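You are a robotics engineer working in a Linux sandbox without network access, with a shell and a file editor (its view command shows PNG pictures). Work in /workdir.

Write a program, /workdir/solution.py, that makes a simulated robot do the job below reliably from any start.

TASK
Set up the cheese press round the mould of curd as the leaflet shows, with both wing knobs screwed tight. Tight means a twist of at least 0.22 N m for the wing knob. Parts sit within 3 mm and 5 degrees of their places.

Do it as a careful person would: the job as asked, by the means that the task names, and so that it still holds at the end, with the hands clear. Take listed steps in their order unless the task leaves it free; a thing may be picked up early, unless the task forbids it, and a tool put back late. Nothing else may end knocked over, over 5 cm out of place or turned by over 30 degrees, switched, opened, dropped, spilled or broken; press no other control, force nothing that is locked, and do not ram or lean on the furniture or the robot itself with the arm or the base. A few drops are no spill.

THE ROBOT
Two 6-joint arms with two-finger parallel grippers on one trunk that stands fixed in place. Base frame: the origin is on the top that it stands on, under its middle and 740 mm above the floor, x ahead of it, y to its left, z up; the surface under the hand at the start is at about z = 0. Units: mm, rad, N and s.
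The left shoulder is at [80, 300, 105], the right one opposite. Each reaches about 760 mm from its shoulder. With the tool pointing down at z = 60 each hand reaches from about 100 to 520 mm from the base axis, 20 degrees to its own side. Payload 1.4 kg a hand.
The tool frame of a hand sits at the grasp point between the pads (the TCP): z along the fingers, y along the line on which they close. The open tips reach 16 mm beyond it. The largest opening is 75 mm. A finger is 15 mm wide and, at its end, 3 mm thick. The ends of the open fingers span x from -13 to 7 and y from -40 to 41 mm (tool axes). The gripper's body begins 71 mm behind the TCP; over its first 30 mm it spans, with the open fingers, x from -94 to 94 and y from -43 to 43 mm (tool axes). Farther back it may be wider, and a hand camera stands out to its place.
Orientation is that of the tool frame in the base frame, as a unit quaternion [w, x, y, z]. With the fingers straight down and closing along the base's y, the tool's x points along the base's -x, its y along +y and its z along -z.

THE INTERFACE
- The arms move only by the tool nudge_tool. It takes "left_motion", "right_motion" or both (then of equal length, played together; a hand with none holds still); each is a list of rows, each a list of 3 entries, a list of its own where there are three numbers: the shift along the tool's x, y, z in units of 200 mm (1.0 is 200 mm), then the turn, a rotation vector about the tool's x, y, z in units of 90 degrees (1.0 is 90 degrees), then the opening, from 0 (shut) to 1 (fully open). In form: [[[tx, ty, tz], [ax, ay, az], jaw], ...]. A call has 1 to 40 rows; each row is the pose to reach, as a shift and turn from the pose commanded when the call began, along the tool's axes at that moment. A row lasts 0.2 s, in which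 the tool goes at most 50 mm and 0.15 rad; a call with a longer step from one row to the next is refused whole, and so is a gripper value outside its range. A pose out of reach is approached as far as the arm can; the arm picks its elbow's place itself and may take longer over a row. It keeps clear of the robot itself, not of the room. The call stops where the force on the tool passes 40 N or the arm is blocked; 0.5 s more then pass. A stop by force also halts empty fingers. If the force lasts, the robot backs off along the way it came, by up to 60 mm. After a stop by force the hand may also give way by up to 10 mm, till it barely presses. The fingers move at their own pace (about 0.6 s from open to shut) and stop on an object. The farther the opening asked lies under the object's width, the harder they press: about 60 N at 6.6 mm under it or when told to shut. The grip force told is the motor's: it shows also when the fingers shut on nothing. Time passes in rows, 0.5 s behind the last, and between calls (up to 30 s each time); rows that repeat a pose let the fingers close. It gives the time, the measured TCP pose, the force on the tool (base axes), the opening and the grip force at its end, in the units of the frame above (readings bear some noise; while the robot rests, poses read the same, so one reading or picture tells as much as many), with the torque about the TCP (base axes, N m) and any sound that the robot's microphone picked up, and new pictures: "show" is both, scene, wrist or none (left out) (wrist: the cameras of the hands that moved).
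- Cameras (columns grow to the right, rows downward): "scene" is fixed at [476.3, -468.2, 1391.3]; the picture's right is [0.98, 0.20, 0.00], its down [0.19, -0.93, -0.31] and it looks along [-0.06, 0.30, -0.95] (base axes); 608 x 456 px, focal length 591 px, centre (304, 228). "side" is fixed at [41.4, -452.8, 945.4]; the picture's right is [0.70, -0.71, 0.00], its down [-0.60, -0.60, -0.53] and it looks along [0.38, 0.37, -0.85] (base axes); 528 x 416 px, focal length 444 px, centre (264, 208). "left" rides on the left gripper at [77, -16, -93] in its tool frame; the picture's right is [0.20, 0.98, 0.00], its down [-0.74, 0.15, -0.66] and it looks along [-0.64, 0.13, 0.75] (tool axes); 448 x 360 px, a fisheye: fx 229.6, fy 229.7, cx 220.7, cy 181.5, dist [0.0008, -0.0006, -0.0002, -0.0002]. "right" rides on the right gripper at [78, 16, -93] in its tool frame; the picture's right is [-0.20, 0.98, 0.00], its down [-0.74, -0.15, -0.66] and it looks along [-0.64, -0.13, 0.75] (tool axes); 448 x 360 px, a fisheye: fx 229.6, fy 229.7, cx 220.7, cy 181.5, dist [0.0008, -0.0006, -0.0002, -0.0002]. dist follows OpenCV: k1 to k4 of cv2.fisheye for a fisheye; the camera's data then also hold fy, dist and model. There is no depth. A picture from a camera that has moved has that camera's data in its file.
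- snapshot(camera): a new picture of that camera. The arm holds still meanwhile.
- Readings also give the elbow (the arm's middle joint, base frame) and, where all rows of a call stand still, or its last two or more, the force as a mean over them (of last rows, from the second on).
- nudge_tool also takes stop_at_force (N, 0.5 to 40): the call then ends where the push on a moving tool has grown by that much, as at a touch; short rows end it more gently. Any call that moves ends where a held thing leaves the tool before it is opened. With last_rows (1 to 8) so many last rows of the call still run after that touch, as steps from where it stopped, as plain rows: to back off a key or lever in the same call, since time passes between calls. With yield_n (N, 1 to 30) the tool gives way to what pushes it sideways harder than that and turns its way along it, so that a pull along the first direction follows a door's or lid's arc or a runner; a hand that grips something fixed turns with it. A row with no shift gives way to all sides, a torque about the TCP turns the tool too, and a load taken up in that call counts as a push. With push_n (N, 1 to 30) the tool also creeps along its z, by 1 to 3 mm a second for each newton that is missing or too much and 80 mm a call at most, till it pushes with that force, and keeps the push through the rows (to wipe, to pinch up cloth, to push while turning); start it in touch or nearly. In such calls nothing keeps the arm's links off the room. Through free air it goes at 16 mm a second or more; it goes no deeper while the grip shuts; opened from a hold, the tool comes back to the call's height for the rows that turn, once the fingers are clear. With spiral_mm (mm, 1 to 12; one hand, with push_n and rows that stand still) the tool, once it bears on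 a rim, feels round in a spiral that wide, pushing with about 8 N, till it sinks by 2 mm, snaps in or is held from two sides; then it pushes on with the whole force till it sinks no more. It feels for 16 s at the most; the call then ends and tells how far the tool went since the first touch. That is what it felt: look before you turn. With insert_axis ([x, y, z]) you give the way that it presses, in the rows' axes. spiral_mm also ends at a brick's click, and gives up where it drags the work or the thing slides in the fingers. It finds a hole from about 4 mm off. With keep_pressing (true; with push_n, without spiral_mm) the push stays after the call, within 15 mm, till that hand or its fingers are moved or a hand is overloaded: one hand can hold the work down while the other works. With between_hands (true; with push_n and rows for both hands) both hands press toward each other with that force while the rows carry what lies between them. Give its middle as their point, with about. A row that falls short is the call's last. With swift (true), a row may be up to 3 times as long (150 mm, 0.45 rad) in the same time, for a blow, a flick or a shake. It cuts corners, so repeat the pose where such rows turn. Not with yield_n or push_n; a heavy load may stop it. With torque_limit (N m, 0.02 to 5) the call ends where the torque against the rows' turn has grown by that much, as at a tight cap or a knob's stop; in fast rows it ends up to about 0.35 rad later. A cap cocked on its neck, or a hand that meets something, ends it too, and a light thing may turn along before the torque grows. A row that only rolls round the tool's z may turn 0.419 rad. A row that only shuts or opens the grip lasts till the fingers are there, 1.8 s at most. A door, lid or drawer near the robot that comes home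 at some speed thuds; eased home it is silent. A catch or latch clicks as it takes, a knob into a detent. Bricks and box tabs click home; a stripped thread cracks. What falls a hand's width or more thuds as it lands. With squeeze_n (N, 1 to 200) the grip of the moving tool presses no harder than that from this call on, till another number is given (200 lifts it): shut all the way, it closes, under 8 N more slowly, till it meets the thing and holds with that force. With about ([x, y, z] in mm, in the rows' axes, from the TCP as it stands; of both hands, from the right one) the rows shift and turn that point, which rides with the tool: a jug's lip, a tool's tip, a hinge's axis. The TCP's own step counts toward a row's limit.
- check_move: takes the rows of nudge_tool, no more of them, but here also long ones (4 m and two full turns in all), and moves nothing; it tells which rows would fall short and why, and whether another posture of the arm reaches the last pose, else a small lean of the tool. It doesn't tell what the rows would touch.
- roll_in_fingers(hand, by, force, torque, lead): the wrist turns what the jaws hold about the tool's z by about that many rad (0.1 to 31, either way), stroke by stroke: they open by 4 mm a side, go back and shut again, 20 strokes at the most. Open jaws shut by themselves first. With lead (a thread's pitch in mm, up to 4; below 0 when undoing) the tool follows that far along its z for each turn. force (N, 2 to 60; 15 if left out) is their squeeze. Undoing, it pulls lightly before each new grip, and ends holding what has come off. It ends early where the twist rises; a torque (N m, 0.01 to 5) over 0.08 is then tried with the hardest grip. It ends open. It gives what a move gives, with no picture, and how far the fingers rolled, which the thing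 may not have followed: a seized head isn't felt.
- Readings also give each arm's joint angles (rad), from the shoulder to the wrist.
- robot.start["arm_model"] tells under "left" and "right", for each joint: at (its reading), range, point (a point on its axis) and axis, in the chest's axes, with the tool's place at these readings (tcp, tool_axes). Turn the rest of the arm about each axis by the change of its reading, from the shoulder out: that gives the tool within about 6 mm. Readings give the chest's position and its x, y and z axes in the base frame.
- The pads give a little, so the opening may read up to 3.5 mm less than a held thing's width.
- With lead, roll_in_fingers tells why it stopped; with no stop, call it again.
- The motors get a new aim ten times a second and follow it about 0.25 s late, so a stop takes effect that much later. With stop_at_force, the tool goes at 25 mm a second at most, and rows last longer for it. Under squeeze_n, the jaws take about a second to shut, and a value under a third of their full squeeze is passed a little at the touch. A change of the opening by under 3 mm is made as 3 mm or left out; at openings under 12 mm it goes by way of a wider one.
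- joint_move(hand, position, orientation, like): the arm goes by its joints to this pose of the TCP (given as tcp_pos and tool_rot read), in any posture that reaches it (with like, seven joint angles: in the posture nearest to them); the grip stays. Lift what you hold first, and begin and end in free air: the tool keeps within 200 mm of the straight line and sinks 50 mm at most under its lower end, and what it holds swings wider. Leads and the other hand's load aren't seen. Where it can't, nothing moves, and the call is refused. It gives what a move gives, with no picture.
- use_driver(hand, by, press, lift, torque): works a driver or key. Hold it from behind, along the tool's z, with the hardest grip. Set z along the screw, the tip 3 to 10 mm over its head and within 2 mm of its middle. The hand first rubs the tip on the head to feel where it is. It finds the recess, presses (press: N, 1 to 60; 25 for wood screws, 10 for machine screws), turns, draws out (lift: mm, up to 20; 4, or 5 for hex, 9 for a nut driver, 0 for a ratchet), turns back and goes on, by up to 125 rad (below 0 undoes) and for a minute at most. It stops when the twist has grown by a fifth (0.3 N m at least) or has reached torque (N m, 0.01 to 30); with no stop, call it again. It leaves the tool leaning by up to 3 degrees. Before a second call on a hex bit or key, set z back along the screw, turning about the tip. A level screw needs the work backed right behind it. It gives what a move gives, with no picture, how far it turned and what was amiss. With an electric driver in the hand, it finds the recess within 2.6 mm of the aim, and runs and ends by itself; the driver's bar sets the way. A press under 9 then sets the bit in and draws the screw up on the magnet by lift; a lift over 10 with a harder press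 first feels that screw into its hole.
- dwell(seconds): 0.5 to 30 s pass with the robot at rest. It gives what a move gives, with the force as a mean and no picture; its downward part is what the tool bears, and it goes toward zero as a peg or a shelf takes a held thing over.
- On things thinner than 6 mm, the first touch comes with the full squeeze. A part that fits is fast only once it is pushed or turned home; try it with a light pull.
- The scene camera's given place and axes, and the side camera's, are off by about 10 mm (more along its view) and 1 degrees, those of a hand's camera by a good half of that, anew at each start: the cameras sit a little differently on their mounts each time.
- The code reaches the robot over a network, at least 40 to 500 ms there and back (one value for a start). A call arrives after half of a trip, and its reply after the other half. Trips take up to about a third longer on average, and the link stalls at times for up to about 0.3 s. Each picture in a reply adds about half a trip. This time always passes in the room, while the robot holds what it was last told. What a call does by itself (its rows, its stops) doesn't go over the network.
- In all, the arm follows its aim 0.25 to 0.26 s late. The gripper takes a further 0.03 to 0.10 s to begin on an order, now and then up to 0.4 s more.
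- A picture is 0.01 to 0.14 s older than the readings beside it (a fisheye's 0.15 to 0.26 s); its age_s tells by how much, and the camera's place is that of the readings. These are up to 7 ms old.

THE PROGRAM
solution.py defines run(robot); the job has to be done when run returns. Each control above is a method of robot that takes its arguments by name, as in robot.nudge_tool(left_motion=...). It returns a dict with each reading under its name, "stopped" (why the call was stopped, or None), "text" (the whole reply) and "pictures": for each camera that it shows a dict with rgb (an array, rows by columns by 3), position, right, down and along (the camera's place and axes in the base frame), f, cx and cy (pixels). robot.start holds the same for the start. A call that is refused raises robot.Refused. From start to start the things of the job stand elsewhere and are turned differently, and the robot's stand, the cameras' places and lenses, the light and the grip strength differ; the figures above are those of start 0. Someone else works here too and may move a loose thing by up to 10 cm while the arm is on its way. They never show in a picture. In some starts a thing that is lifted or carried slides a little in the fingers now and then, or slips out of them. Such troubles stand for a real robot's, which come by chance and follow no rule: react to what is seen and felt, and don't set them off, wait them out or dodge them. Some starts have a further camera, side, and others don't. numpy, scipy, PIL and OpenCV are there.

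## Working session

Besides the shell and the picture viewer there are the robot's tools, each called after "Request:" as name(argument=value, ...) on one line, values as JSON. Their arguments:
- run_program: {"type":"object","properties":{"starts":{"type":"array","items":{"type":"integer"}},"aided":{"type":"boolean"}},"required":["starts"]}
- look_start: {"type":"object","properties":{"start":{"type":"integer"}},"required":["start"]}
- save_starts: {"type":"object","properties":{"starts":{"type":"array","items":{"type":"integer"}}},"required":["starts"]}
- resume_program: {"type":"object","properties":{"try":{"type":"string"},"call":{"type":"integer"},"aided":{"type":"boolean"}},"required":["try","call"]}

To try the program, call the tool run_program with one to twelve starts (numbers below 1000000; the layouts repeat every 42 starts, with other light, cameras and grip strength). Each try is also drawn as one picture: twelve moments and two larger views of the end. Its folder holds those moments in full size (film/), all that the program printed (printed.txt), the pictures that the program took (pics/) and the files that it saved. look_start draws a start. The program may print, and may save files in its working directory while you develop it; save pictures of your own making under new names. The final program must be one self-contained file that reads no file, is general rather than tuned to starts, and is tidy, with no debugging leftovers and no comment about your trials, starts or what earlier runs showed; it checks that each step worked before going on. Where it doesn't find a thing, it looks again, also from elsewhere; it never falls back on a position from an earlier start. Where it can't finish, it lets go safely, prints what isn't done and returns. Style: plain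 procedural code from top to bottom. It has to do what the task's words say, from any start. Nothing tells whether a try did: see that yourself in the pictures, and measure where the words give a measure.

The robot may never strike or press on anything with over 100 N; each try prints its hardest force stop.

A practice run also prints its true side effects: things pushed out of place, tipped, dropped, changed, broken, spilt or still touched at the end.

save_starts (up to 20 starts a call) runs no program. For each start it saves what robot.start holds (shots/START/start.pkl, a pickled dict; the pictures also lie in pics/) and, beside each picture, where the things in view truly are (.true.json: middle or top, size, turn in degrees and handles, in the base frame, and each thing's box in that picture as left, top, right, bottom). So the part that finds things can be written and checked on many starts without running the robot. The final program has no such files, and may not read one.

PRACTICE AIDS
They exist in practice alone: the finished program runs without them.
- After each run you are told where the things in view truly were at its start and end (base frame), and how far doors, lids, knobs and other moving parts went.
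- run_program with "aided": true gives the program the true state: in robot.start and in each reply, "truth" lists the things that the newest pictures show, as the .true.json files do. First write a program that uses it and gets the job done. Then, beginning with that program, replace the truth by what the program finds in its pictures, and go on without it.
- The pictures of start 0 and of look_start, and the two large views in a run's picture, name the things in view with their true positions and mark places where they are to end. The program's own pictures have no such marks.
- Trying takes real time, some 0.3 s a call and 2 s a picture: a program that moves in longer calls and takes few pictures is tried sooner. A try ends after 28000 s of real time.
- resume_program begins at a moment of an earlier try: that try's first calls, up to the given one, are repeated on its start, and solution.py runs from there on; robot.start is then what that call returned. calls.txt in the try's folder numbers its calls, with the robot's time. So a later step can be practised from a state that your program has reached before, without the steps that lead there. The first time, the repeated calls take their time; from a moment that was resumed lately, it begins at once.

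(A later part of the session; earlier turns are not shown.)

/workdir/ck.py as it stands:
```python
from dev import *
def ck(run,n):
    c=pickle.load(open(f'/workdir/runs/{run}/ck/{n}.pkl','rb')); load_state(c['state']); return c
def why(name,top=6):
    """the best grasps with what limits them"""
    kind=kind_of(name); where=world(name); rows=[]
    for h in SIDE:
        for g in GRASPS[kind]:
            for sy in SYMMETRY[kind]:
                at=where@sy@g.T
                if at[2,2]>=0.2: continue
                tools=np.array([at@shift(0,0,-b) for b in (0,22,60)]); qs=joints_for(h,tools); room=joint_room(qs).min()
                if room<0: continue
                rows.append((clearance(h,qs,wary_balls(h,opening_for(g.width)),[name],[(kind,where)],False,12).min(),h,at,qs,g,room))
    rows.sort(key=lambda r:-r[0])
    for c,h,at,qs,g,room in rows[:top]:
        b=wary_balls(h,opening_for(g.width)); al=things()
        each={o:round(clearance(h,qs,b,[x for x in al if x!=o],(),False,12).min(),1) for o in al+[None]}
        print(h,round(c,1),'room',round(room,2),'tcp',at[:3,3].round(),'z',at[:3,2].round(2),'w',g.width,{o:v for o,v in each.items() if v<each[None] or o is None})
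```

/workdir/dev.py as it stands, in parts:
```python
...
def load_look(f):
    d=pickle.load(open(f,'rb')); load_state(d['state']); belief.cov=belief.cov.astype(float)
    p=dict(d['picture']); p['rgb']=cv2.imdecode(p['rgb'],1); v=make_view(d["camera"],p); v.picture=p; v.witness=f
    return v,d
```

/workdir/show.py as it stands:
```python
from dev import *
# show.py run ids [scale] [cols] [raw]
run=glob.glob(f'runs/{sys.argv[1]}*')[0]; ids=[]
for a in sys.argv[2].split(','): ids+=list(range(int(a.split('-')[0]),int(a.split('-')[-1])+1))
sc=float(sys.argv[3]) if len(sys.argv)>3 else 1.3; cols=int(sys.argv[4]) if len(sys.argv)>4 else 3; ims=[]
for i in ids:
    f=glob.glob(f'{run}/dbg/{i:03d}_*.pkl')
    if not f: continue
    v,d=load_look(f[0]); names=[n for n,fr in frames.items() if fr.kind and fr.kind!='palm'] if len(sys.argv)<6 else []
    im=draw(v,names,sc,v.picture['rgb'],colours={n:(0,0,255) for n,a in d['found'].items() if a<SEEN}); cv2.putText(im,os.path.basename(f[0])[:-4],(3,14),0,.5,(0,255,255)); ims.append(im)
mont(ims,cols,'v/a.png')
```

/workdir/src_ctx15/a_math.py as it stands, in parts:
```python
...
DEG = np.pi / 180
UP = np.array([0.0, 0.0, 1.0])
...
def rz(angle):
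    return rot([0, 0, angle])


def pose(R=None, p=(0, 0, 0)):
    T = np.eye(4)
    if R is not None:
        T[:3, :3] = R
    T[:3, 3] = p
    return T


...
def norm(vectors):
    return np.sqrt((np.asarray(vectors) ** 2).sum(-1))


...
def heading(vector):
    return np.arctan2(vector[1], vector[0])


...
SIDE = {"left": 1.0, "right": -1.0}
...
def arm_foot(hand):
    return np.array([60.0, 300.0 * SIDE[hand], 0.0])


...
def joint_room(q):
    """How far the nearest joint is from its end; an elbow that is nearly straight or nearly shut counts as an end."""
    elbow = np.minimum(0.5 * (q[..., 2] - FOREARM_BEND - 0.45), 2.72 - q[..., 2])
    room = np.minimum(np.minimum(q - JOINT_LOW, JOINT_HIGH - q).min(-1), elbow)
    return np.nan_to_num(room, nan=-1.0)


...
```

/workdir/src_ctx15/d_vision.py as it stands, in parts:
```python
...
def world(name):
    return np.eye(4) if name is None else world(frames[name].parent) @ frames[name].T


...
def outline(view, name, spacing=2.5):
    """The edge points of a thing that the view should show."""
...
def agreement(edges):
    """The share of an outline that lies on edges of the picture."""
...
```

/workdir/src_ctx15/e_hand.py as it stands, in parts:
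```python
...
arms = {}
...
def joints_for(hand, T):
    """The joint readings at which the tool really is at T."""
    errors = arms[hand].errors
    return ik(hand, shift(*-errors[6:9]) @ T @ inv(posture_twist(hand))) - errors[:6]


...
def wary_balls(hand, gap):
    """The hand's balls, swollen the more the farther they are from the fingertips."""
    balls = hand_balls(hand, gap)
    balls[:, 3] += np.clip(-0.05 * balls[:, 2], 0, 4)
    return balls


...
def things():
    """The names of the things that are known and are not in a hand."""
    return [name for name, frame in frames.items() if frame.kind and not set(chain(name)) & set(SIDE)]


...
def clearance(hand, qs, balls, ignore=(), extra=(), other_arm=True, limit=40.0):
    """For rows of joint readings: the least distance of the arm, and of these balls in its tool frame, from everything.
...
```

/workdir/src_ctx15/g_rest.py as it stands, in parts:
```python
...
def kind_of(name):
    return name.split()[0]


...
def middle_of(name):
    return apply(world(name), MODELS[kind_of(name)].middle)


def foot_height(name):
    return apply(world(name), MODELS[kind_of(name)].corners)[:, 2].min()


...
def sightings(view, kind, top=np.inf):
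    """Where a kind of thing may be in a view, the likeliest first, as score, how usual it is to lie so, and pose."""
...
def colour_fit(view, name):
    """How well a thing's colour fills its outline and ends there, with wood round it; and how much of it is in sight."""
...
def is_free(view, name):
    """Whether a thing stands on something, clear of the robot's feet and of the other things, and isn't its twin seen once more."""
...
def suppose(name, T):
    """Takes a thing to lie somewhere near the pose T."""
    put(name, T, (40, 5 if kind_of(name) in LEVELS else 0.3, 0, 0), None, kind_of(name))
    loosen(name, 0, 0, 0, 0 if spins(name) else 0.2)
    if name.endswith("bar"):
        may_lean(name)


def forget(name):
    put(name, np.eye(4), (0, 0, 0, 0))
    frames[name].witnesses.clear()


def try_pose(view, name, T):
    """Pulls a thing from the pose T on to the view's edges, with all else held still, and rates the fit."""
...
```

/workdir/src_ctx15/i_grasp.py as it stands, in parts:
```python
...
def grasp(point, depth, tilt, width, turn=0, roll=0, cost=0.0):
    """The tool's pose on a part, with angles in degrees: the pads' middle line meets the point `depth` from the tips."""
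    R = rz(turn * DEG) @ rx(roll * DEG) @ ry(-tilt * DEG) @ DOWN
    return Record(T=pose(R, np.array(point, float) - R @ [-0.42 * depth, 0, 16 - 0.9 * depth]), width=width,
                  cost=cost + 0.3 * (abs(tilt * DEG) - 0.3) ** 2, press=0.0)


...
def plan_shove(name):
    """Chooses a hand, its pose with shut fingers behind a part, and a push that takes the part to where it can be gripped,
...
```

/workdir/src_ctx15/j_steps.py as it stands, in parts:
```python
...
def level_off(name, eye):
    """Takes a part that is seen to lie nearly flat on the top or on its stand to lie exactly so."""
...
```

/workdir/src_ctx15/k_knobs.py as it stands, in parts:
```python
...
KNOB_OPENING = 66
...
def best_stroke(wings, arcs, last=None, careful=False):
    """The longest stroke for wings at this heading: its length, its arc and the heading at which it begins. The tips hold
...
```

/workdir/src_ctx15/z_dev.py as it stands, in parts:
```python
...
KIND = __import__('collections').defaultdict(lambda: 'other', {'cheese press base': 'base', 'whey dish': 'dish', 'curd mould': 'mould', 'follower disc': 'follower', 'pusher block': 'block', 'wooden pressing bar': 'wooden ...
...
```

```bash
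cd /workdir && cat > t83.py <<'E'
from ck import *
f=sorted(glob.glob('runs/059_start244/dbg/*.pkl'),key=lambda f:int(os.path.basename(f).split('_')[0]))[-3]
v,d=load_look(f); name='knob 1'
print(f,world(name)[:3,3],heading(world(name)[:3,0])/DEG)
def arcs_(place,ignore,room=0.08,wr=1.36,cl=2.5,n=5,stepd=4):
    arcs, step = [], stepd * DEG
    slants = list(itertools.product(range(45, 91, 5), (0, -10, 10)))
    grips = np.array([grasp((0, 0, 17), 9, tilt, 0, roll=roll).T for tilt, roll in slants])
    for hand in SIDE:
        yaws = heading(place - arm_foot(hand)) + step * np.arange(-17, 18)
        qs = joints_for(hand, np.array([pose(rz(yaw), place) for yaw in yaws]) @ grips[:, None])
        good = (joint_room(qs) > room) & (np.abs(qs[..., 4] - np.pi / 2) < wr)
        if good.any():
            good[good] = clearance(hand, qs[good], wary_balls(hand, KNOB_OPENING), ignore, (), False, 5) > cl
        for grip, (tilt, roll), row in zip(grips, slants, good):
            ends = np.flatnonzero(np.diff(np.r_[0, row, 0])).reshape(-1, 2)
            arcs += [Record(hand=hand, grip=grip, low=yaws[i], high=yaws[j - 1], s=(tilt,roll),cost=(0.8 * abs(roll) + 0.1 * abs(tilt - 58)) * DEG) for i, j in ends if j - i > n]
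    return arcs
p=world(name)[:3,3]
for kw in ({},dict(room=0.04),dict(wr=1.45),dict(cl=0.5),dict(cl=-1.5),dict(cl=-99),dict(room=0.04,wr=1.45,cl=0.5)):
    A=arcs_(p,[name],**kw)
    print(kw,[round(best_stroke(w*DEG,A)[0]/DEG) for w in range(0,180,8)])
    if not kw or 'cl' in kw and kw['cl']==-99: print('   ',[(a.hand[0],a.s,round(a.low/DEG),round(a.high/DEG)) for a in A])
for dp in ((-5,0,0),(-10,0,0),(0,10,0),(0,-10,0),(0,0,-4)):
    A=arcs_(p+dp,[name]); print(dp,[round(best_stroke(w*DEG,A)[0]/DEG) for w in range(0,180,8)])
E
./py t83.py; sed -n '/^JOINT_LOW/,/^def arm_jac/p' src/a_math.py
```

```text
runs/059_start244/dbg/251_scene.pkl [666.55 139.98 216.53] -75.02563256582273
{} [48, 48, 56, 56, 17, 25, 33, 41, 48, 56, 56, 56, 56, 0, 12, 15, 23, 31, 39, 47, 48, 48, 48]
    [('l', (65, 0), -39, -15), ('l', (65, 10), -47, -11), ('l', (70, 0), -47, -15), ('l', (70, -10), -43, -19), ('l', (70, 10), -55, -11), ('l', (75, 0), -55, -15), ('l', (75, -10), -51, -19), ('l', (75, 10), -63, -11), ('l', (80, 0), -63, -19), ('l', (80, -10), -59, -23), ('l', (80, 10), -67, -11), ('l', (85, 0), -67, -23), ('l', (85, -10), -67, -27), ('l', (85, 10), -71, -19), ('l', (90, 0), -75, -27), ('l', (90, -10), -71, -35), ('l', (90, -10), 25, 45), ('l', (90, 10), -75, -19)]
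{'room': 0.04} [48, 48, 48, 56, 17, 25, 33, 41, 48, 56, 56, 56, 56, 0, 12, 15, 23, 31, 39, 47, 48, 48, 48]
{'wr': 1.45} [48, 48, 60, 56, 17, 25, 33, 41, 48, 60, 56, 56, 56, 0, 12, 15, 23, 31, 39, 47, 48, 60, 48]
{'cl': 0.5} [48, 48, 56, 48, 17, 25, 33, 41, 48, 56, 56, 56, 56, 0, 12, 15, 23, 31, 39, 47, 48, 48, 48]
{'cl': -1.5} [48, 48, 48, 48, 17, 25, 33, 41, 48, 48, 56, 56, 56, 0, 12, 15, 23, 31, 39, 47, 48, 48, 48]
{'cl': -99} [75, 83, 91, 99, 100, 100, 100, 100, 100, 100, 100, 73, 81, 89, 97, 100, 100, 100, 100, 100, 55, 63, 71]
    [('l', (65, 0), -39, 5), ('l', (65, -10), -31, 17), ('l', (65, 10), -47, 1), ('l', (70, 0), -47, 17), ('l', (70, -10), -43, 25), ('l', (70, 10), -55, 13), ('l', (75, 0), -55, 25), ('l', (75, -10), -51, 29), ('l', (75, 10), -63, 21), ('l', (80, 0), -63, 33), ('l', (80, -10), -59, 37), ('l', (80, 10), -67, 29), ('l', (85, 0), -67, 37), ('l', (85, -10), -67, 41), ('l', (85, 10), -71, 37), ('l', (90, 0), -75, 45), ('l', (90, -10), -71, 45), ('l', (90, 10), -75, 41)]
{'room': 0.04, 'wr': 1.45, 'cl': 0.5} [52, 52, 60, 60, 21, 29, 37, 45, 52, 60, 60, 60, 60, 0, 12, 19, 27, 35, 43, 51, 52, 52, 52]
(-5, 0, 0) [48, 48, 48, 60, 17, 25, 33, 41, 48, 57, 60, 60, 60, 0, 12, 15, 23, 31, 39, 47, 48, 48, 48]
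(-10, 0, 0) [52, 52, 52, 52, 17, 25, 33, 41, 48, 52, 60, 60, 60, 0, 12, 15, 23, 31, 39, 47, 51, 52, 52]
(0, 10, 0) [52, 52, 52, 52, 60, 24, 32, 40, 48, 52, 60, 60, 60, 60, 12, 14, 22, 30, 38, 46, 52, 52, 52]
(0, -10, 0) [44, 44, 52, 52, 18, 26, 34, 42, 44, 50, 52, 52, 52, 12, 12, 16, 24, 32, 40, 44, 44, 44, 44]
(0, 0, -4) [48, 48, 48, 56, 17, 25, 33, 41, 48, 48, 56, 56, 56, 0, 12, 15, 23, 31, 39, 47, 48, 48, 48]
JOINT_LOW = np.array([-2.583, -1.535, 0.035, -1.535, 0.035, -2.059])
JOINT_HIGH = np.array([3.019, 2.059, 3.054, 1.535, 3.106, 2.059])
UPPER_ARM, FOREARM, FOREARM_BEND, WRIST = 264.0, np.hypot(245.0, 60.0), np.arctan2(60.0, 245.0), 74.0
WRIST_TO_TCP = np.array([44.0, 0.0, 166.4])
DOWN = np.diag([-1.0, 1.0, -1.0])


def arm_foot(hand):
    return np.array([60.0, 300.0 * SIDE[hand], 0.0])


def arm_points(hand, q):
    """Shoulder, elbow, first and second wrist joint, and the tool pose, for joint angles of shape (..., 6)."""
    s, q = SIDE[hand], np.moveaxis(np.asarray(q, float), -1, 0)[..., None]
    out = np.cos(q[0]) * [1, 0, 0] - s * np.sin(q[0]) * [0, 1, 0]
    side = np.cross(UP, out)
    pitch, lean, roll = q[1] + q[2] + q[3], s * (q[4] - np.pi / 2), s * q[5]
    along = [out * np.sin(a) + UP * np.cos(a) for a in (q[1], q[1] + q[2] - FOREARM_BEND, pitch)]
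    shoulder = arm_foot(hand) + 20 * out + 105 * UP
    elbow = shoulder + UPPER_ARM * along[0]
    knuckle = elbow + FOREARM * along[1]
    wrist = knuckle + WRIST * along[2]
    z = along[2] * np.cos(lean) + side * np.sin(lean)
    x0 = np.cross(side, along[2])
    x = x0 * np.cos(roll) - np.cross(z, x0) * np.sin(roll)
    T = np.zeros(z.shape[:-1] + (4, 4))
    T[..., :3, :3] = np.stack([x, np.cross(z, x), z], -1)
    T[..., :3, 3], T[..., 3, 3] = wrist + T[..., :3, :3] @ WRIST_TO_TCP, 1
    return shoulder, elbow, knuckle, wrist, T


def fk(hand, q):
    return arm_points(hand, q)[-1]


def ik(hand, T):
    """Joint angles for tool poses of shape (..., 4, 4); NaN where the arm is too short."""
    s, R = SIDE[hand], T[..., :3, :3]
    w = T[..., :3, 3] - R @ WRIST_TO_TCP - arm_foot(hand) - 105 * UP
    yaw = np.arctan2(w[..., 1], w[..., 0])
    c, n = np.cos(yaw)[..., None], np.sin(yaw)[..., None]
    out, side, up = c * R[..., 0, :] + n * R[..., 1, :], c * R[..., 1, :] - n * R[..., 0, :], R[..., 2, :]
    lean = np.arcsin(np.clip(side[..., 2], -1, 1))
    pitch = np.pi - np.arctan2(out[..., 2], -up[..., 2])
    roll = np.arctan2(-side[..., 0], side[..., 1])
    r = np.hypot(w[..., 0], w[..., 1]) - 20 - WRIST * np.sin(pitch)
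    z = w[..., 2] - WRIST * np.cos(pitch)
    with np.errstate(invalid="ignore"):
        bend = np.arccos((r * r + z * z - UPPER_ARM ** 2 - FOREARM ** 2) / (2 * UPPER_ARM * FOREARM))
    q1 = np.arctan2(r, z) - np.arctan2(FOREARM * np.sin(bend), UPPER_ARM + FOREARM * np.cos(bend))
    q2 = bend + FOREARM_BEND
    return np.stack([-s * yaw, q1, q2, pitch - q1 - q2, np.pi / 2 + s * lean, s * roll], -1)


def joint_room(q):
    """How far the nearest joint is from its end; an elbow that is nearly straight or nearly shut counts as an end."""
    elbow = np.minimum(0.5 * (q[..., 2] - FOREARM_BEND - 0.45), 2.72 - q[..., 2])
    room = np.minimum(np.minimum(q - JOINT_LOW, JOINT_HIGH - q).min(-1), elbow)
    return np.nan_to_num(room, nan=-1.0)


def arm_jacobian(hand, q):
```

```bash
cd /workdir && cat > t84.py <<'E'
from ck import *
fs=sorted(glob.glob('runs/059_start215/dbg/*.pkl'),key=lambda f:int(os.path.basename(f).split('_')[0]))
name='knob 2'
for i in (239,263,426):
    v,d=load_look(fs[i]); 
    if name not in things(): print(i,'none'); continue
    for a in arms.values(): a.mishaps=[]
    level_off(name,middle_of(name)+UP)
    print(fs[i],middle_of(name),world(name)[:3,:3].T.round(2).tolist(),foot_height(name),'base z',world('base')[2,3])
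    t=time.time(); p=plan_shove(name); print(p.cost,getattr(p,'way',None),getattr(p,'hand',None),time.time()-t)
why(name)
E
./py t84.py; ./py show.py 059_start215 241 2 1 raw >/dev/null; sed -n '/^def sightings/,$p' src/g_rest.py | head -150
```

```text
runs/059_start215/dbg/240_left.pkl [444.02 136.05  41.6 ] [[0.26, -0.97, 0.0], [0.97, 0.26, -0.0], [0.0, 0.0, 1.0]] 30.0 base z -1.3090578557693073
inf [1. 0. 0.] left 1.4486665725708008
runs/059_start215/dbg/264_left.pkl [444.71 137.91  41.6 ] [[-0.12, 0.99, -0.0], [-0.99, -0.12, 0.0], [0.0, 0.0, 1.0]] 30.0 base z -1.3427971374745264
inf [1. 0. 0.] left 1.372267246246338
runs/059_start215/dbg/427_side.pkl [428.2  148.22  41.6 ] [[0.68, -0.74, 0.0], [0.74, 0.68, -0.0], [-0.0, 0.0, 1.0]] 30.0 base z -1.537906834871859
inf [1. 0. 0.] left 1.0881195068359375
right -22.5 room 0.21 tcp [412. 157.  42.] z [ 1.   -0.04  0.  ] w 23 {'base': np.float64(-22.5), 'dish': np.float64(-19.1), 'mould': np.float64(-16.2), 'rest': np.float64(-20.5), None: np.float64(-11.1)}
left -24.9 room 0.0 tcp [412. 152.  42.] z [ 0.89  0.46 -0.  ] w 23 {'base': np.float64(-24.9), 'dish': np.float64(-24.4), 'mould': np.float64(-21.2), 'follower': np.float64(-15.7), 'rest': np.float64(-16.8), None: np.float64(-11.0)}
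left -25.1 room 0.09 tcp [425. 146.  58.] z [ 0.13  0.12 -0.98] w 48 {'base': np.float64(-4.9), 'dish': np.float64(-3.2), 'mould': np.float64(-4.0), 'follower': np.float64(2.5), 'block': np.float64(-3.1), 'wooden_bar': np.float64(-25.1), 'spring 1': np.float64(-10.6), 'metal_bar': np.float64(-16.1), 'washer 1': np.float64(-2.5), 'knob 1': np.float64(-0.3), 'knob 2': np.float64(9.6), None: np.float64(12.0)}
left -25.7 room 0.01 tcp [423. 140.  42.] z [ 0.89  0.46 -0.  ] w 23 {'base': np.float64(-24.9), 'dish': np.float64(-25.7), 'mould': np.float64(-25.3), 'follower': np.float64(-15.7), 'rest': np.float64(-20.9), None: np.float64(-11.0)}
left -26.0 room 0.16 tcp [419. 140.  49.] z [ 0.7   0.64 -0.31] w 48 {'block': np.float64(-25.8), 'wooden_bar': np.float64(-26.0), None: np.float64(-24.9)}
right -26.0 room 0.47 tcp [419. 140.  49.] z [ 0.7   0.64 -0.31] w 48 {'block': np.float64(-25.8), 'wooden_bar': np.float64(-26.0), None: np.float64(-24.9)}
def sightings(view, kind, top=np.inf):
    """Where a kind of thing may be in a view, the likeliest first, as score, how usual it is to lie so, and pose."""
    plan, found = plan_of(view), []
    rows, columns = plan.grid.shape[:2]
    for way, T in enumerate(ways_to_lie(kind)):
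        points, headings, spots = stencil(kind, T, top)
        period = 0 if kind in (*ROUND, "dish") and abs(T[2, 2]) > 0.9 else np.pi if kind in TWO_ENDED or kind == "spring" else 2 * np.pi
        reach = min(norm(points[:, :2]).max(), 120)
        yaws = np.linspace(0, period, int(period * reach / (2.5 * plan.cell)) + 1, endpoint=False)
        if kind == "leaflet":
            yaws = yaws[np.abs(wrap(yaws + np.pi / 2)) < 35 * DEG]
        best, best_yaw = np.full((rows, columns), -999, np.int16), np.zeros((rows, columns))
        for yaw in yaws:
            features = [*np.round((headings + yaw) * 12 / np.pi).astype(int) % 12] + [kind] * len(spots)
            score = np.zeros((rows, columns), np.int16)
            for (x, y, z), feature in zip(np.vstack([points, spots]) @ rz(yaw).T, features):
                step = 4 if z - T[2, 3] < 90 and kind != "leaflet" else 24
                i, j = round(x / plan.cell) + 120, round(y / plan.cell) + 120
                score += plan_layer(view, step * round(z / step), feature)[i:i + rows, j:j + columns]
            best_yaw[score > best] = yaw
            best = np.maximum(best, score)
        for _ in range(12):
            at = np.unravel_index(best.argmax(), best.shape)
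            found.append((best[at] / 60 / len(features), 1 if way == 0 else 0.7 if kind == "pin" else 0.88, shift(*plan.grid[at]) @ pose(rz(best_yaw[at])) @ T))
            best[norm(plan.grid - plan.grid[at]) < min(MODELS[kind].radius, 30)] = -999
    return sorted(found, key=lambda item: -item[0] * item[1] ** 0.5)


def colour_fit(view, name):
    """How well a thing's colour fills its outline and ends there, with wood round it; and how much of it is in sight."""
    kind, T, camera = kind_of(name), world(name), world(view.camera)
    eye, solids, height = camera[:3, 3], coloured_solids(kind), np.median(upper_spots(kind, T)[:, 2])
    rays = apply(T, np.vstack([solid.corners for solid in solids])) - eye
    if rays[:, 2].max() > -20:
        return 0.0, 0.0
    shadow = eye + rays * (height - eye[2]) / rays[:, 2:]
    pixel = norm(shadow.mean(0) - eye) / view.f
    steps = np.linspace(-1, 1, 48) * (0.6 * np.ptp(shadow, axis=0).max() + 5 * pixel)
    points = np.stack(np.meshgrid(steps, steps, [0.0]), -1).reshape(-1, 3) + (shadow.min(0) + shadow.max(0)) / 2
    floor = apply(inv(T), eye + (points - eye) * eye[2] / (eye[2] - height))
    inside = np.any([length_inside(solid, apply(inv(T), eye), floor) > 0 for solid in solids], 0)
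    away = cv2.distanceTransform(np.uint8(~inside).reshape(48, 48), cv2.DIST_L2, 3).ravel() - 2 * pixel / (steps[1] - steps[0])
    pixels = project(view, apply(inv(camera), points))
    clear = in_picture(view, pixels) & ~hidden(eye, points, [name])
    within, around = (tuple(pixels[clear & part].round().astype(int).T[::-1]) for part in (inside, (away > 0.5) & (away < 5)))
    if min(len(within[0]), len(around[0])) < 10:
        return 0.0, 0.0
    own, wood = colour_map(view, kind), np.abs(plan_of(view).colours[around][:, 1:] - (-0.08, -0.03)) < (0.35, 0.16)
    contrast = (own[within].mean() - 0.8 * own[around].mean()) / dict(base=0.4, board=0.4, block=0.4, leaflet=0.4, wooden_bar=0.85).get(kind, 0.7)
    view.last = (own[within].mean(), own[around].mean(), wood.all(1).mean(), clear[inside].mean())  #D
    woody = 1 if foot_height(name) > 25 else wood.all(1).mean() / (0.3 if kind == "leaflet" else 0.55)
    return min(contrast, 1.1) * min(woody, 1), clear[inside].mean()


def is_free(view, name):
    """Whether a thing stands on something, clear of the robot's feet and of the other things, and isn't its twin seen once more."""
    eye, points = world(view.camera)[:3, 3], upper_spots(kind_of(name), world(name)) - UP
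    taken = np.any([solid_distance(solid, points * [1, 1, 0] + 24 * UP) < -8 for solid in FIXTURES], 0)
    under = np.r_[middle_of(name)[:2], foot_height(name) - 3]
    borne = under[2] < 24
    for other in set(things()) - {name, "board" if kind_of(name) in ("washer", "pin") else name}:
        back, twin = inv(world(other)), kind_of(other) == kind_of(name)
        for solid in MODELS[kind_of(other)].solids:
            taken |= length_inside(solid, apply(back, eye), apply(back, 2 * points - eye)) > 0 if twin else solid_distance(solid, apply(back, points)) < 0
            borne |= solid_distance(solid, apply(back, under[None]))[0] < 5
    return borne and taken.mean() < 0.25


def may_lean(name):
    """Allows for a bar lying aslant, and for a knob on its side having rolled on to a wing tip."""
    turns_of, on_edge = frames[name].block[3:], abs(world(name)[2, 1]) > 0.2
    if name.endswith("bar"):
        belief.cov[turns_of, turns_of] += np.radians([2.0 * on_edge, 1.5, 0]) ** 2
    elif kind_of(name) == "knob":
        belief.cov[turns_of, turns_of] += np.radians([0, 0, 7.0 * on_edge]) ** 2


def suppose(name, T):
    """Takes a thing to lie somewhere near the pose T."""
    put(name, T, (40, 5 if kind_of(name) in LEVELS else 0.3, 0, 0), None, kind_of(name))
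    loosen(name, 0, 0, 0, 0 if spins(name) else 0.2)
    if name.endswith("bar"):
        may_lean(name)


def forget(name):
    put(name, np.eye(4), (0, 0, 0, 0))
    frames[name].witnesses.clear()


def try_pose(view, name, T):
    """Pulls a thing from the pose T on to the view's edges, with all else held still, and rates the fit."""
    cov, belief.cov = belief.cov, np.zeros_like(belief.cov)
    suppose(name, T)
    rating = 0.0
    if is_free(view, name) and min(colour_fit(view, name)) > 0.25:
        refine([outline(view, name)])
        colour, in_sight = colour_fit(view, name)
        rating = agreement(outline(view, name)) * colour * min(1, 0.5 + 0.7 * in_sight)
    belief.cov = cov
    return rating


def discover(view, names):
    """Seeks these missing things all over a view, and takes those that fit well."""
    offers = []
    for kind, name in {kind_of(name): name for name in names}.items():
        tried = 0
        for score, usual, T in sightings(view, kind):
            if score > 0.2 and tried < 14:
                rating = try_pose(view, name, T)
                tried += rating > 0
                offers.append((rating * usual * MODELS[kind].radius ** 0.1, rating, kind, world(name)))
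        forget(name)
    view.offers = offers  #D
    for _, rating, kind, T in sorted(offers, key=lambda offer: -offer[0]):
        name = next((name for name in names if kind_of(name) == kind and name not in things()), None)
        if name and rating > 0.8 * LIKELY.get(kind, 0.45):
            if try_pose(view, name, T) > LIKELY.get(kind, 0.45):
                suppose(name, world(name))
                frames[name].witnesses.add(view.witness)
            else:
                forget(name)
    refine([outline(view, name) for name in names if name in things()], reaches=(1.0, 0.8, 0.8))
```

```bash
cd /workdir && W=200 ./lg 059_start215 '= fit knob 2' | sed -n '75,112p' | cut -c1-120; ls runs/059_start215/dbg | sed -n '217,242p' | tr '\n' ' '; ./py show.py 059_start215 216,219,221,234 1.5 2 raw; sed -n '1,/^def sightings/p' src/g_rest.py
```

```text
[730 shove knob 2 left 8.7 6.6 [0.38 0.92 0. ] [[ -0.34 0. -0.94]
 60.92 -61.21 19.19]]
[744 search scene unsure [] missing ['knob 2']
[745 search side unsure [] missing ['knob 2']
[746 search left unsure [] missing ['knob 2']
[747 search right unsure [] missing ['knob 2']
[748 search scene unsure [] missing ['knob 2']
[749 search side unsure [] missing ['knob 2']
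[752 search left unsure [] missing ['knob 2']
[754 search left unsure [] missing ['knob 2']
[757 search right unsure [] missing ['knob 2']
[760 search left unsure ['knob 2'] missing []
[762 search left unsure ['knob 2'] missing []
[762 plan knob 2 left cost inf tilt 0 [-0. -3.36 25.8 ] None
[762 SETBACK there is no way to take the knob 2 
[763 look 241 scene 9 {'base': 0.72}
[764 look 242 side 9 {'base': 0.68}
[765 search scene unsure ['knob 2'] missing []
[766 search side unsure ['knob 2'] missing []
[767 search left unsure ['knob 2'] missing []
[768 search right unsure ['knob 2'] missing []
[770 search scene unsure ['knob 2'] missing []
[771 search side unsure ['knob 2'] missing []
[773 forgot knob 2 0.4 0.39 0.74
[773 search left unsure [] missing ['knob 2']
[775 search left unsure [] missing ['knob 2']
[777 search left unsure [] missing ['knob 2']
[780 search right unsure [] missing ['knob 2']
[783 search left unsure ['knob 2'] missing []
[783 plan knob 2 left cost inf tilt 0 [-0. -3.36 25.8 ] None
[783 SETBACK there is no way to take the knob 2 
[784 look 265 scene 9 {'base': 0.71}
[785 look 266 side 9 {'base': 0.67}
[786 search scene unsure ['knob 2'] missing []
[787 search side unsure ['knob 2'] missing []
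[788 look 271 left 5 {'knob 2': 0.39}
[788 search left unsure ['knob 2'] missing []
[789 search right unsure ['knob 2'] missing []
217_right.pkl 218_left.pkl 219_scene.pkl 220_scene.pkl 221_side.pkl 222_side.pkl 223_left.pkl 224_left.pkl 225_right.pkl 226_right.pkl 227_scene.pkl 228_scene.pkl 229_side.pkl 230_side.pkl 231_left.pkl 232_left.pkl 233_left.pkl 234_left.pkl 235_right.pkl 236_right.pkl 237_left.pkl 238_left.pkl 239_left.pkl 240_left.pkl 241_scene.pkl 242_side.pkl 

# ---------------------------------------------------------------- how the things may lie

ROUND = ("mould", "follower", "block", "spring", "washer", "pin")
TWO_ENDED = ("base", "wooden_bar", "metal_bar")
LEVELS = dict(wooden_bar=(0, 14), metal_bar=(14, 0), spring=(0, 9.7, 30), washer=(20, 9.7, 0, 30), pin=(9.7, 0, 30), knob=(0, 9.7, 30))
STOPOVER_SUPPORT = dict(wooden_bar="block", spring="wooden_bar", metal_bar="wooden_bar")


def kind_of(name):
    return name.split()[0]


def resting(kind, R):
    """The pose of a part that lies on the top turned so, with its middle over the origin."""
    shape = MODELS[kind]
    return pose(R, (*-(R @ shape.middle)[:2] * (abs(R[2, 2]) < 0.9), -(shape.corners @ R[2]).min()))


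RESTING = {kind: [resting(kind, np.eye(3))] for kind in MODELS}
for lying in ("spring", "pin", "knob"):
    RESTING[lying].append(resting(lying, rx(np.pi / 2)))


def middle_of(name):
    return apply(world(name), MODELS[kind_of(name)].middle)


def foot_height(name):
    return apply(world(name), MODELS[kind_of(name)].corners)[:, 2].min()


def spins(name):
    """Whether a thing looks the same however it is turned round the upright."""
    return kind_of(name) in ROUND and abs(world(name)[2, 2]) > 0.9


# ---------------------------------------------------------------- finding things anywhere in a picture
# Each way that a thing may lie gives a stencil of level edges and coloured spots, which is slid and turned over a plan of the top.

WOOD, WHITE = (0.28, -0.12, -0.06, 0.2, 0.14, 0.07), (0.63, -0.68, -0.27, 0.27, 0.13, 0.06)
COLOURS = dict(  # brightness, red over blue and red over green, in logarithms and against the top's; then their spreads
    top=(0, 0, 0, 0.25, 0.11, 0.055), base=WOOD, board=WOOD, block=WOOD, follower=WHITE, metal_bar=WHITE, washer=WHITE,
    dish=(0.3, -0.72, -0.28, 0.4, 0.2, 0.08), mould=(0.3, -0.53, -0.22, 0.4, 0.15, 0.06), leaflet=(0.47, -0.52, -0.21, 0.25, 0.1, 0.05),
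    pin=(-0.36, 0.42, 0.76, 0.35, 0.4, 0.3), spring=(-0.2, -1.5, -0.6, 0.35, 0.4, 0.25), knob=(-1.05, -0.6, -0.2, 0.35, 0.3, 0.13))
LIKELY = dict(base=0.4, board=0.33, pin=0.35, block=0.52, washer=0.55, metal_bar=0.55)


def plan_of(view):
    """A grid over the part of the top that a view shows well, and the picture's colours against the top's."""
    if view.plan is None:
        camera, low, high, cell = world(view.camera), np.array([-30.0, -760]), np.array([760.0, 760]), 3.0
        if view.fisheye:
            middle = (camera[:3, 3] + 0.55 * camera[2, 3] * camera[:3, 2])[:2]
            low, high, cell = np.maximum(low, middle - 380), np.minimum(high, middle + 380), 2.2
        grid = np.stack(np.meshgrid(*(np.arange(a, max(b, a + 9), cell) for a, b in zip(low, high)), [0.0], indexing="ij"), -1)[:, :, 0]
        logs = np.log(np.maximum(view.rgb, 0) + 8)
        colours = np.dstack([logs.mean(2), logs[..., 0] - logs[..., 2], logs[..., 0] - logs[..., 1]])
        pixels = project(view, apply(inv(camera), grid[::6, ::6]))
        top = colours[tuple(pixels[in_picture(view, pixels)].astype(int).T[::-1])]
        top = top[(np.abs(top[:, 1:] - (0.72, 0.3)) < (0.3, 0.13)).all(1)]
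        view.plan = Record(grid=grid.astype(np.float32), cell=cell, back=inv(camera).astype(np.float32), layers={},
                           colours=colours - (np.median(top, 0) if len(top) > 50 else (4.68, 0.72, 0.3)))
    return view.plan


def colour_map(view, kind):
    """For each pixel the chance that it has the colour of a kind of thing. The wooden bar is told by its redder hue."""
    plan = plan_of(view)
    if kind not in plan.layers:
        if kind == "wooden_bar":
            chance = expit((plan.colours @ (0.029, -0.374, 1) - 0.035) / 0.008) * expit((plan.colours[..., 1] + 0.65) / 0.05)
        else:
            mine, top = (np.exp(-0.5 * norm((plan.colours - COLOURS[k][:3]) / COLOURS[k][3:]) ** 2) for k in (kind, "top"))
            chance = mine / (mine + top + 0.03)
        plan.layers[kind] = chance.astype(np.float32)
    return plan.layers[kind]


def plan_layer(view, level, feature):
    """How much the plan, raised to a height, shows of a kind's colour or of edges in one of twelve headings."""
    plan = plan_of(view)
    if level not in plan.layers:
        local = apply(plan.back, plan.grid + np.float32([0, 0, level]))
        pixels = project(view, local).astype(np.float32)
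        slopes = [np.gradient(pixels, axis=axis) for axis in (0, 1)]
        plan.layers[level] = np.where(in_picture(view, pixels)[..., None] & (local[..., 2:] > 0), pixels, -9), slopes
    if (level, feature) not in plan.layers:
        pixels, (along_x, along_y) = plan.layers[level]
        if feature in MODELS:
            layer = cv2.remap(colour_map(view, feature), pixels, None, cv2.INTER_LINEAR)
        else:
            tangent = along_x * np.float32(np.cos(feature * np.pi / 12)) + along_y * np.float32(np.sin(feature * np.pi / 12))
            layer = cv2.dilate(map_values(view, pixels, tangent[..., ::-1] * np.float32([1, -1])), np.ones((2, 2)))
        plan.layers[level, feature] = np.pad(np.clip(60 * layer, -100, 100).astype(np.int8), 120)
    return plan.layers[level, feature]


def coloured_solids(kind):
    return MODELS[kind].solids[dict(base=slice(0, 1), dish=slice(0, 2), pin=slice(1, 2)).get(kind, slice(None))]


def upper_spots(kind, T):
    """Points spread over the coloured upper side of a thing that lies at the pose T."""
    solids = coloured_solids(kind)
    corners = apply(T, np.vstack([solid.corners for solid in solids]))
    low, high = corners.min(0), corners.max(0)
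    axes = [np.linspace(a, b, 12)[1:-1] for a, b in zip(low[:2], high[:2])] + [np.arange(high[2], low[2], -1.5)]
    columns = np.stack(np.meshgrid(*axes, indexing="ij"), -1).reshape(100, -1, 3)
    inside = np.min([solid_distance(solid, apply(inv(T), columns)) for solid in solids], 0) < -1
    return columns[np.arange(100), inside.argmax(1)][inside.any(1)]


def stencil(kind, T, top):
    """The level edges, as points and headings, and the coloured spots that a thing at the pose T shows from above, up to
    the height `top`."""
    eye = apply(inv(T), 3000 * UP)
    points, directions, weights = model_edges(kind, eye, 1.0, 0)
    keep = (np.abs(directions @ T[2, :3]) < 0.3) & (weights > 0.4) & (points[:, 2] < top)
    for solid in MODELS[kind].solids:
        keep &= length_inside(solid, eye, points) < 1.5
    keep = np.flatnonzero(keep)[np.linspace(0, keep.sum() - 1, 70).astype(int)]
    spots = upper_spots(kind, T)
    spots = spots[spots[:, 2] < top]
    return apply(T, points[keep]), heading((directions[keep] @ T[:3, :3].T).T), spots[np.linspace(0, len(spots) - 1, 25).astype(int)]


def ways_to_lie(kind):
    """The poses in which a kind of thing is sought, the usual one first."""
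    ways = [shift(0, 0, level) @ T for T in RESTING[kind] for level in LEVELS.get(kind, (0,))[:3 if kind == "washer" else 1 + kind.endswith("bar")]]
    others = dict(knob=[rx(np.pi)], wooden_bar=[rx(-30 * DEG), rx(30 * DEG)]).get(kind, [])
    ways = (ways[::-1] if kind == "knob" else ways) + [resting(kind, R) for R in others]
    tops = [world(name)[2, 3] + HEIGHT[name] for name in ("block", "wooden_bar", "metal_bar") if name in things() and frames[name].parent]
    if tops and kind in LEVELS:
        ways += [shift(0, 0, level) @ T for level in (tops[-1], PLATE_TOP)[:2 - kind.endswith("bar")] for T in RESTING[kind]]
    return ways


def sightings(view, kind, top=np.inf):
```

View /workdir/v/a.png

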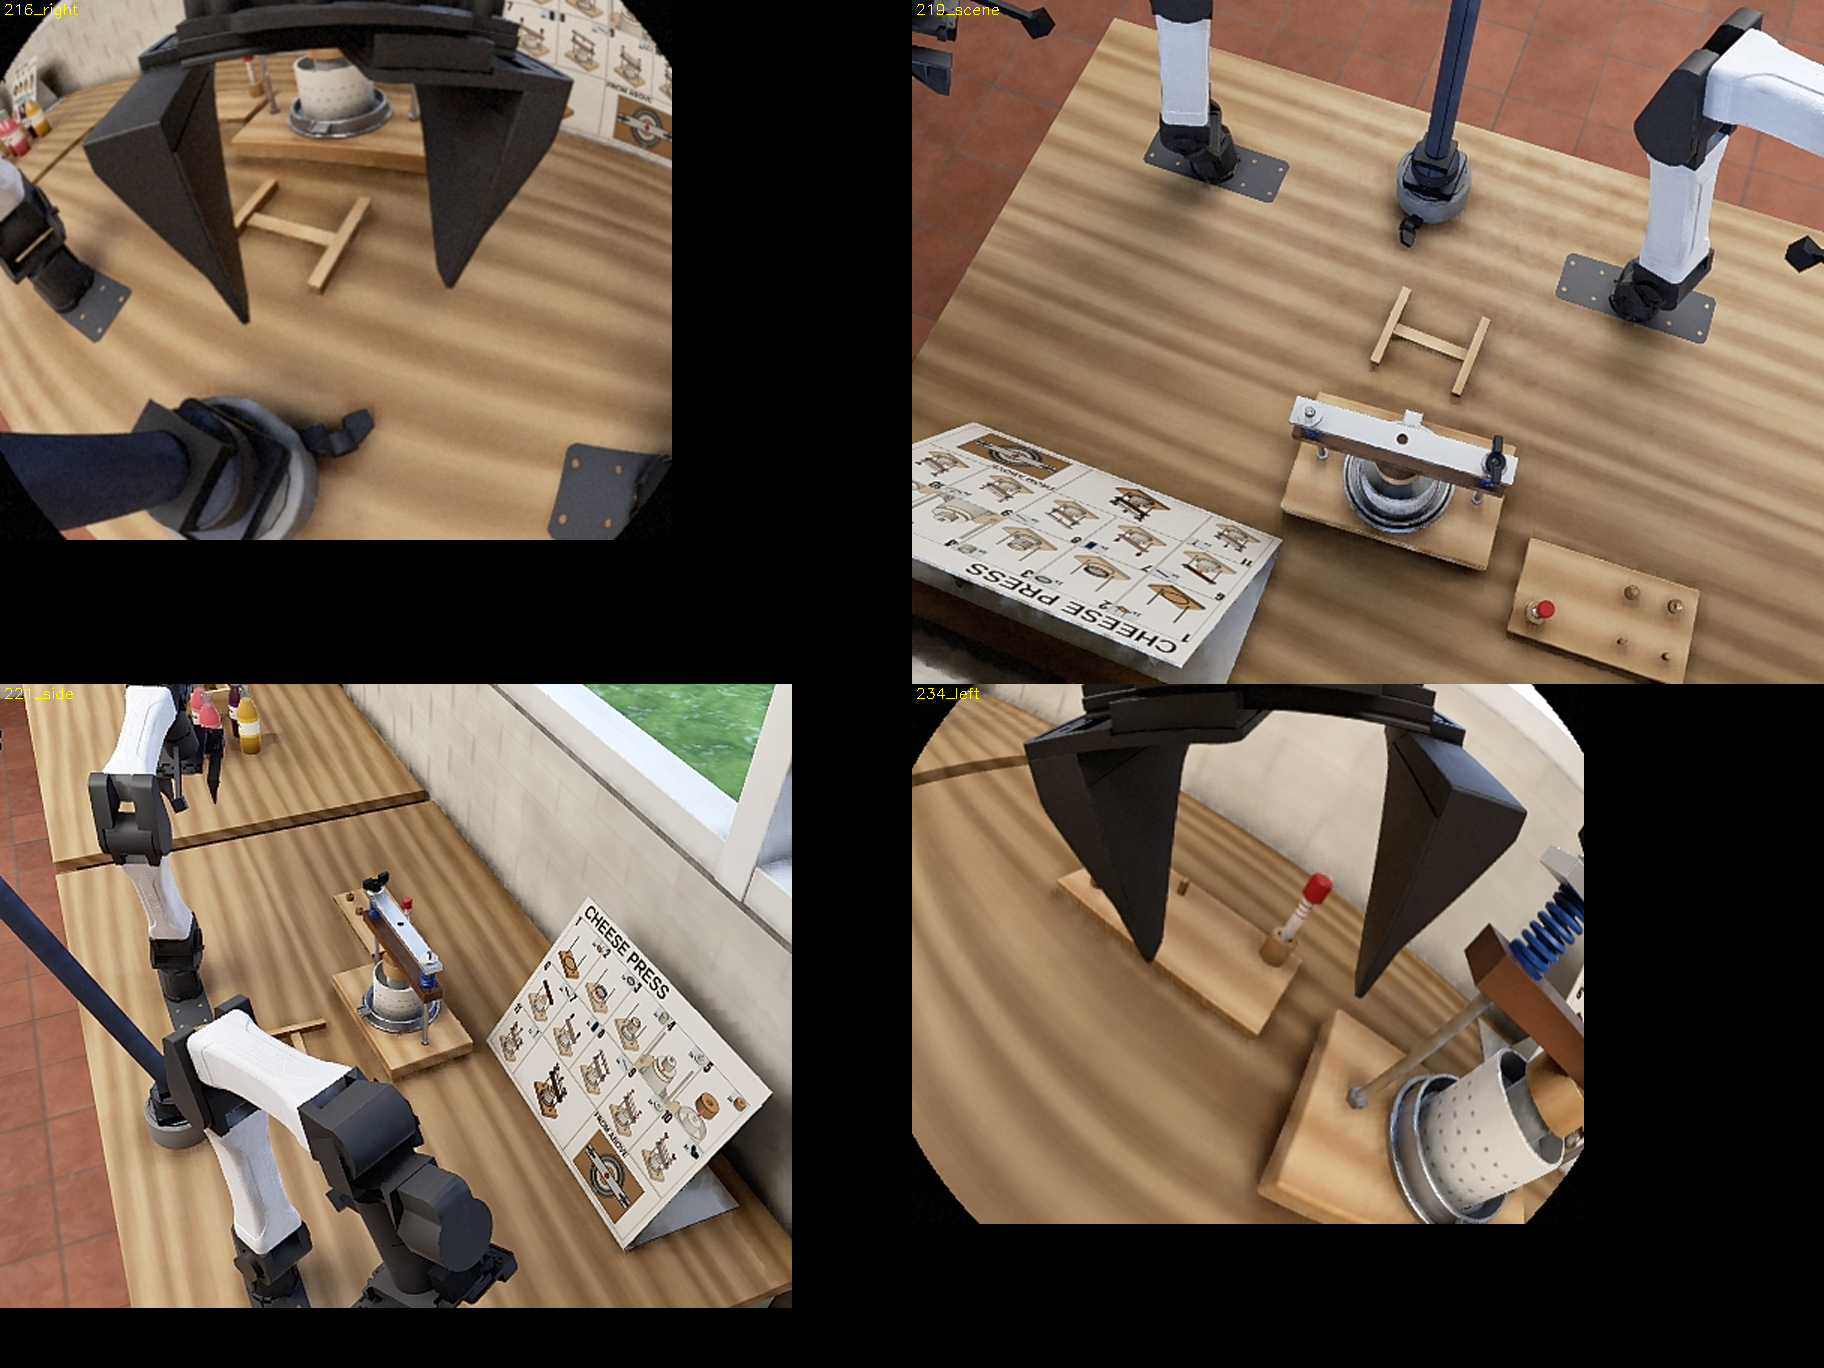

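```bash
cd /workdir && cat > t85.py <<'E'
from ck import *
def test(run,i,name,true):
    f=glob.glob(f'runs/{run}/dbg/{i:03d}_*.pkl')[0]; v,d=load_look(f); forget(name)
    b=[t for t in d['truth'] if KIND[t['name']]=='base']
    print(f,'base',world('base')[:3,3].round(),b and b[0]['centre'])
    for score,usual,T in sightings(v,kind_of(name))[:40]:
        suppose(name,T)
        if norm(middle_of(name)[:2]-true)<45:
            fr=is_free(v,name); c=colour_fit(v,name); l=getattr(v,'last',None); r=try_pose(v,name,T)
            print('  ',round(score,2),usual,T[:3,3].round(),'free',fr,np.round(c,2),np.round(l,2) if l else None,'rating',round(r,2),round(agreement(outline(v,name)),2),middle_of(name).round())
test('059_start215',220,'knob 2',np.array([69,-9]))
test('059_start215',228,'knob 2',np.array([69,-9]))
test('059_start216',60,'follower',np.array([-39,-143]))
test('059_start216',62,'follower',np.array([-39,-143]))
E
./py t85.py; ./py show.py 059_start216 47,60,62 1.2 3 raw
```

```text
runs/059_start215/dbg/220_scene.pkl base [400. 102.  -1.] [395.0, 93.0, 112.0]
   0.58 1 [ 78. -10.   9.] free True [0.69 1.  ] [0.71 0.28 0.76 1.  ] rating 0.38 0.52 [76.  2.  9.]
   0.6 0.88 [78.  2. 23.] free True [0.82 1.  ] [0.8  0.29 0.79 1.  ] rating 0.39 0.45 [80. -1. 12.]
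   0.58 0.88 [99.  8. 30.] free False [0.84 1.  ] [0.8  0.27 0.78 1.  ] rating 0.0 0.39 [99.  8. 42.]
   0.58 0.88 [84.  2.  0.] free True [0.87 1.  ] [0.82 0.26 0.78 1.  ] rating 0.36 0.42 [85.  1. 12.]
   0.56 0.88 [93. -4. 39.] free False [0.66 1.  ] [0.69 0.28 0.76 1.  ] rating 0.0 0.42 [93.  8. 39.]
runs/059_start215/dbg/228_scene.pkl base [400. 102.  -1.] [395.0, 93.0, 112.0]
   0.58 1 [ 78. -10.   9.] free True [0.68 1.  ] [0.7  0.28 0.76 1.  ] rating 0.4 0.54 [75.  2.  9.]
   0.59 0.88 [78.  2. 23.] free True [0.82 1.  ] [0.8  0.28 0.8  1.  ] rating 0.37 0.43 [80. -1. 12.]
   0.58 0.88 [99.  8. 30.] free False [0.83 1.  ] [0.8  0.27 0.78 1.  ] rating 0.0 0.39 [99.  8. 42.]
   0.58 0.88 [84.  2.  0.] free True [0.86 1.  ] [0.81 0.26 0.78 1.  ] rating 0.32 0.38 [85.  2. 12.]
   0.56 0.88 [93. -4. 39.] free False [0.65 1.  ] [0.68 0.28 0.75 1.  ] rating 0.0 0.43 [93.  8. 39.]
runs/059_start216/dbg/060_scene.pkl base [486. 120.  -1.] [482.0, 135.0, 112.0]
runs/059_start216/dbg/062_side.pkl base [486. 120.  -1.] [482.0, 135.0, 112.0]
```

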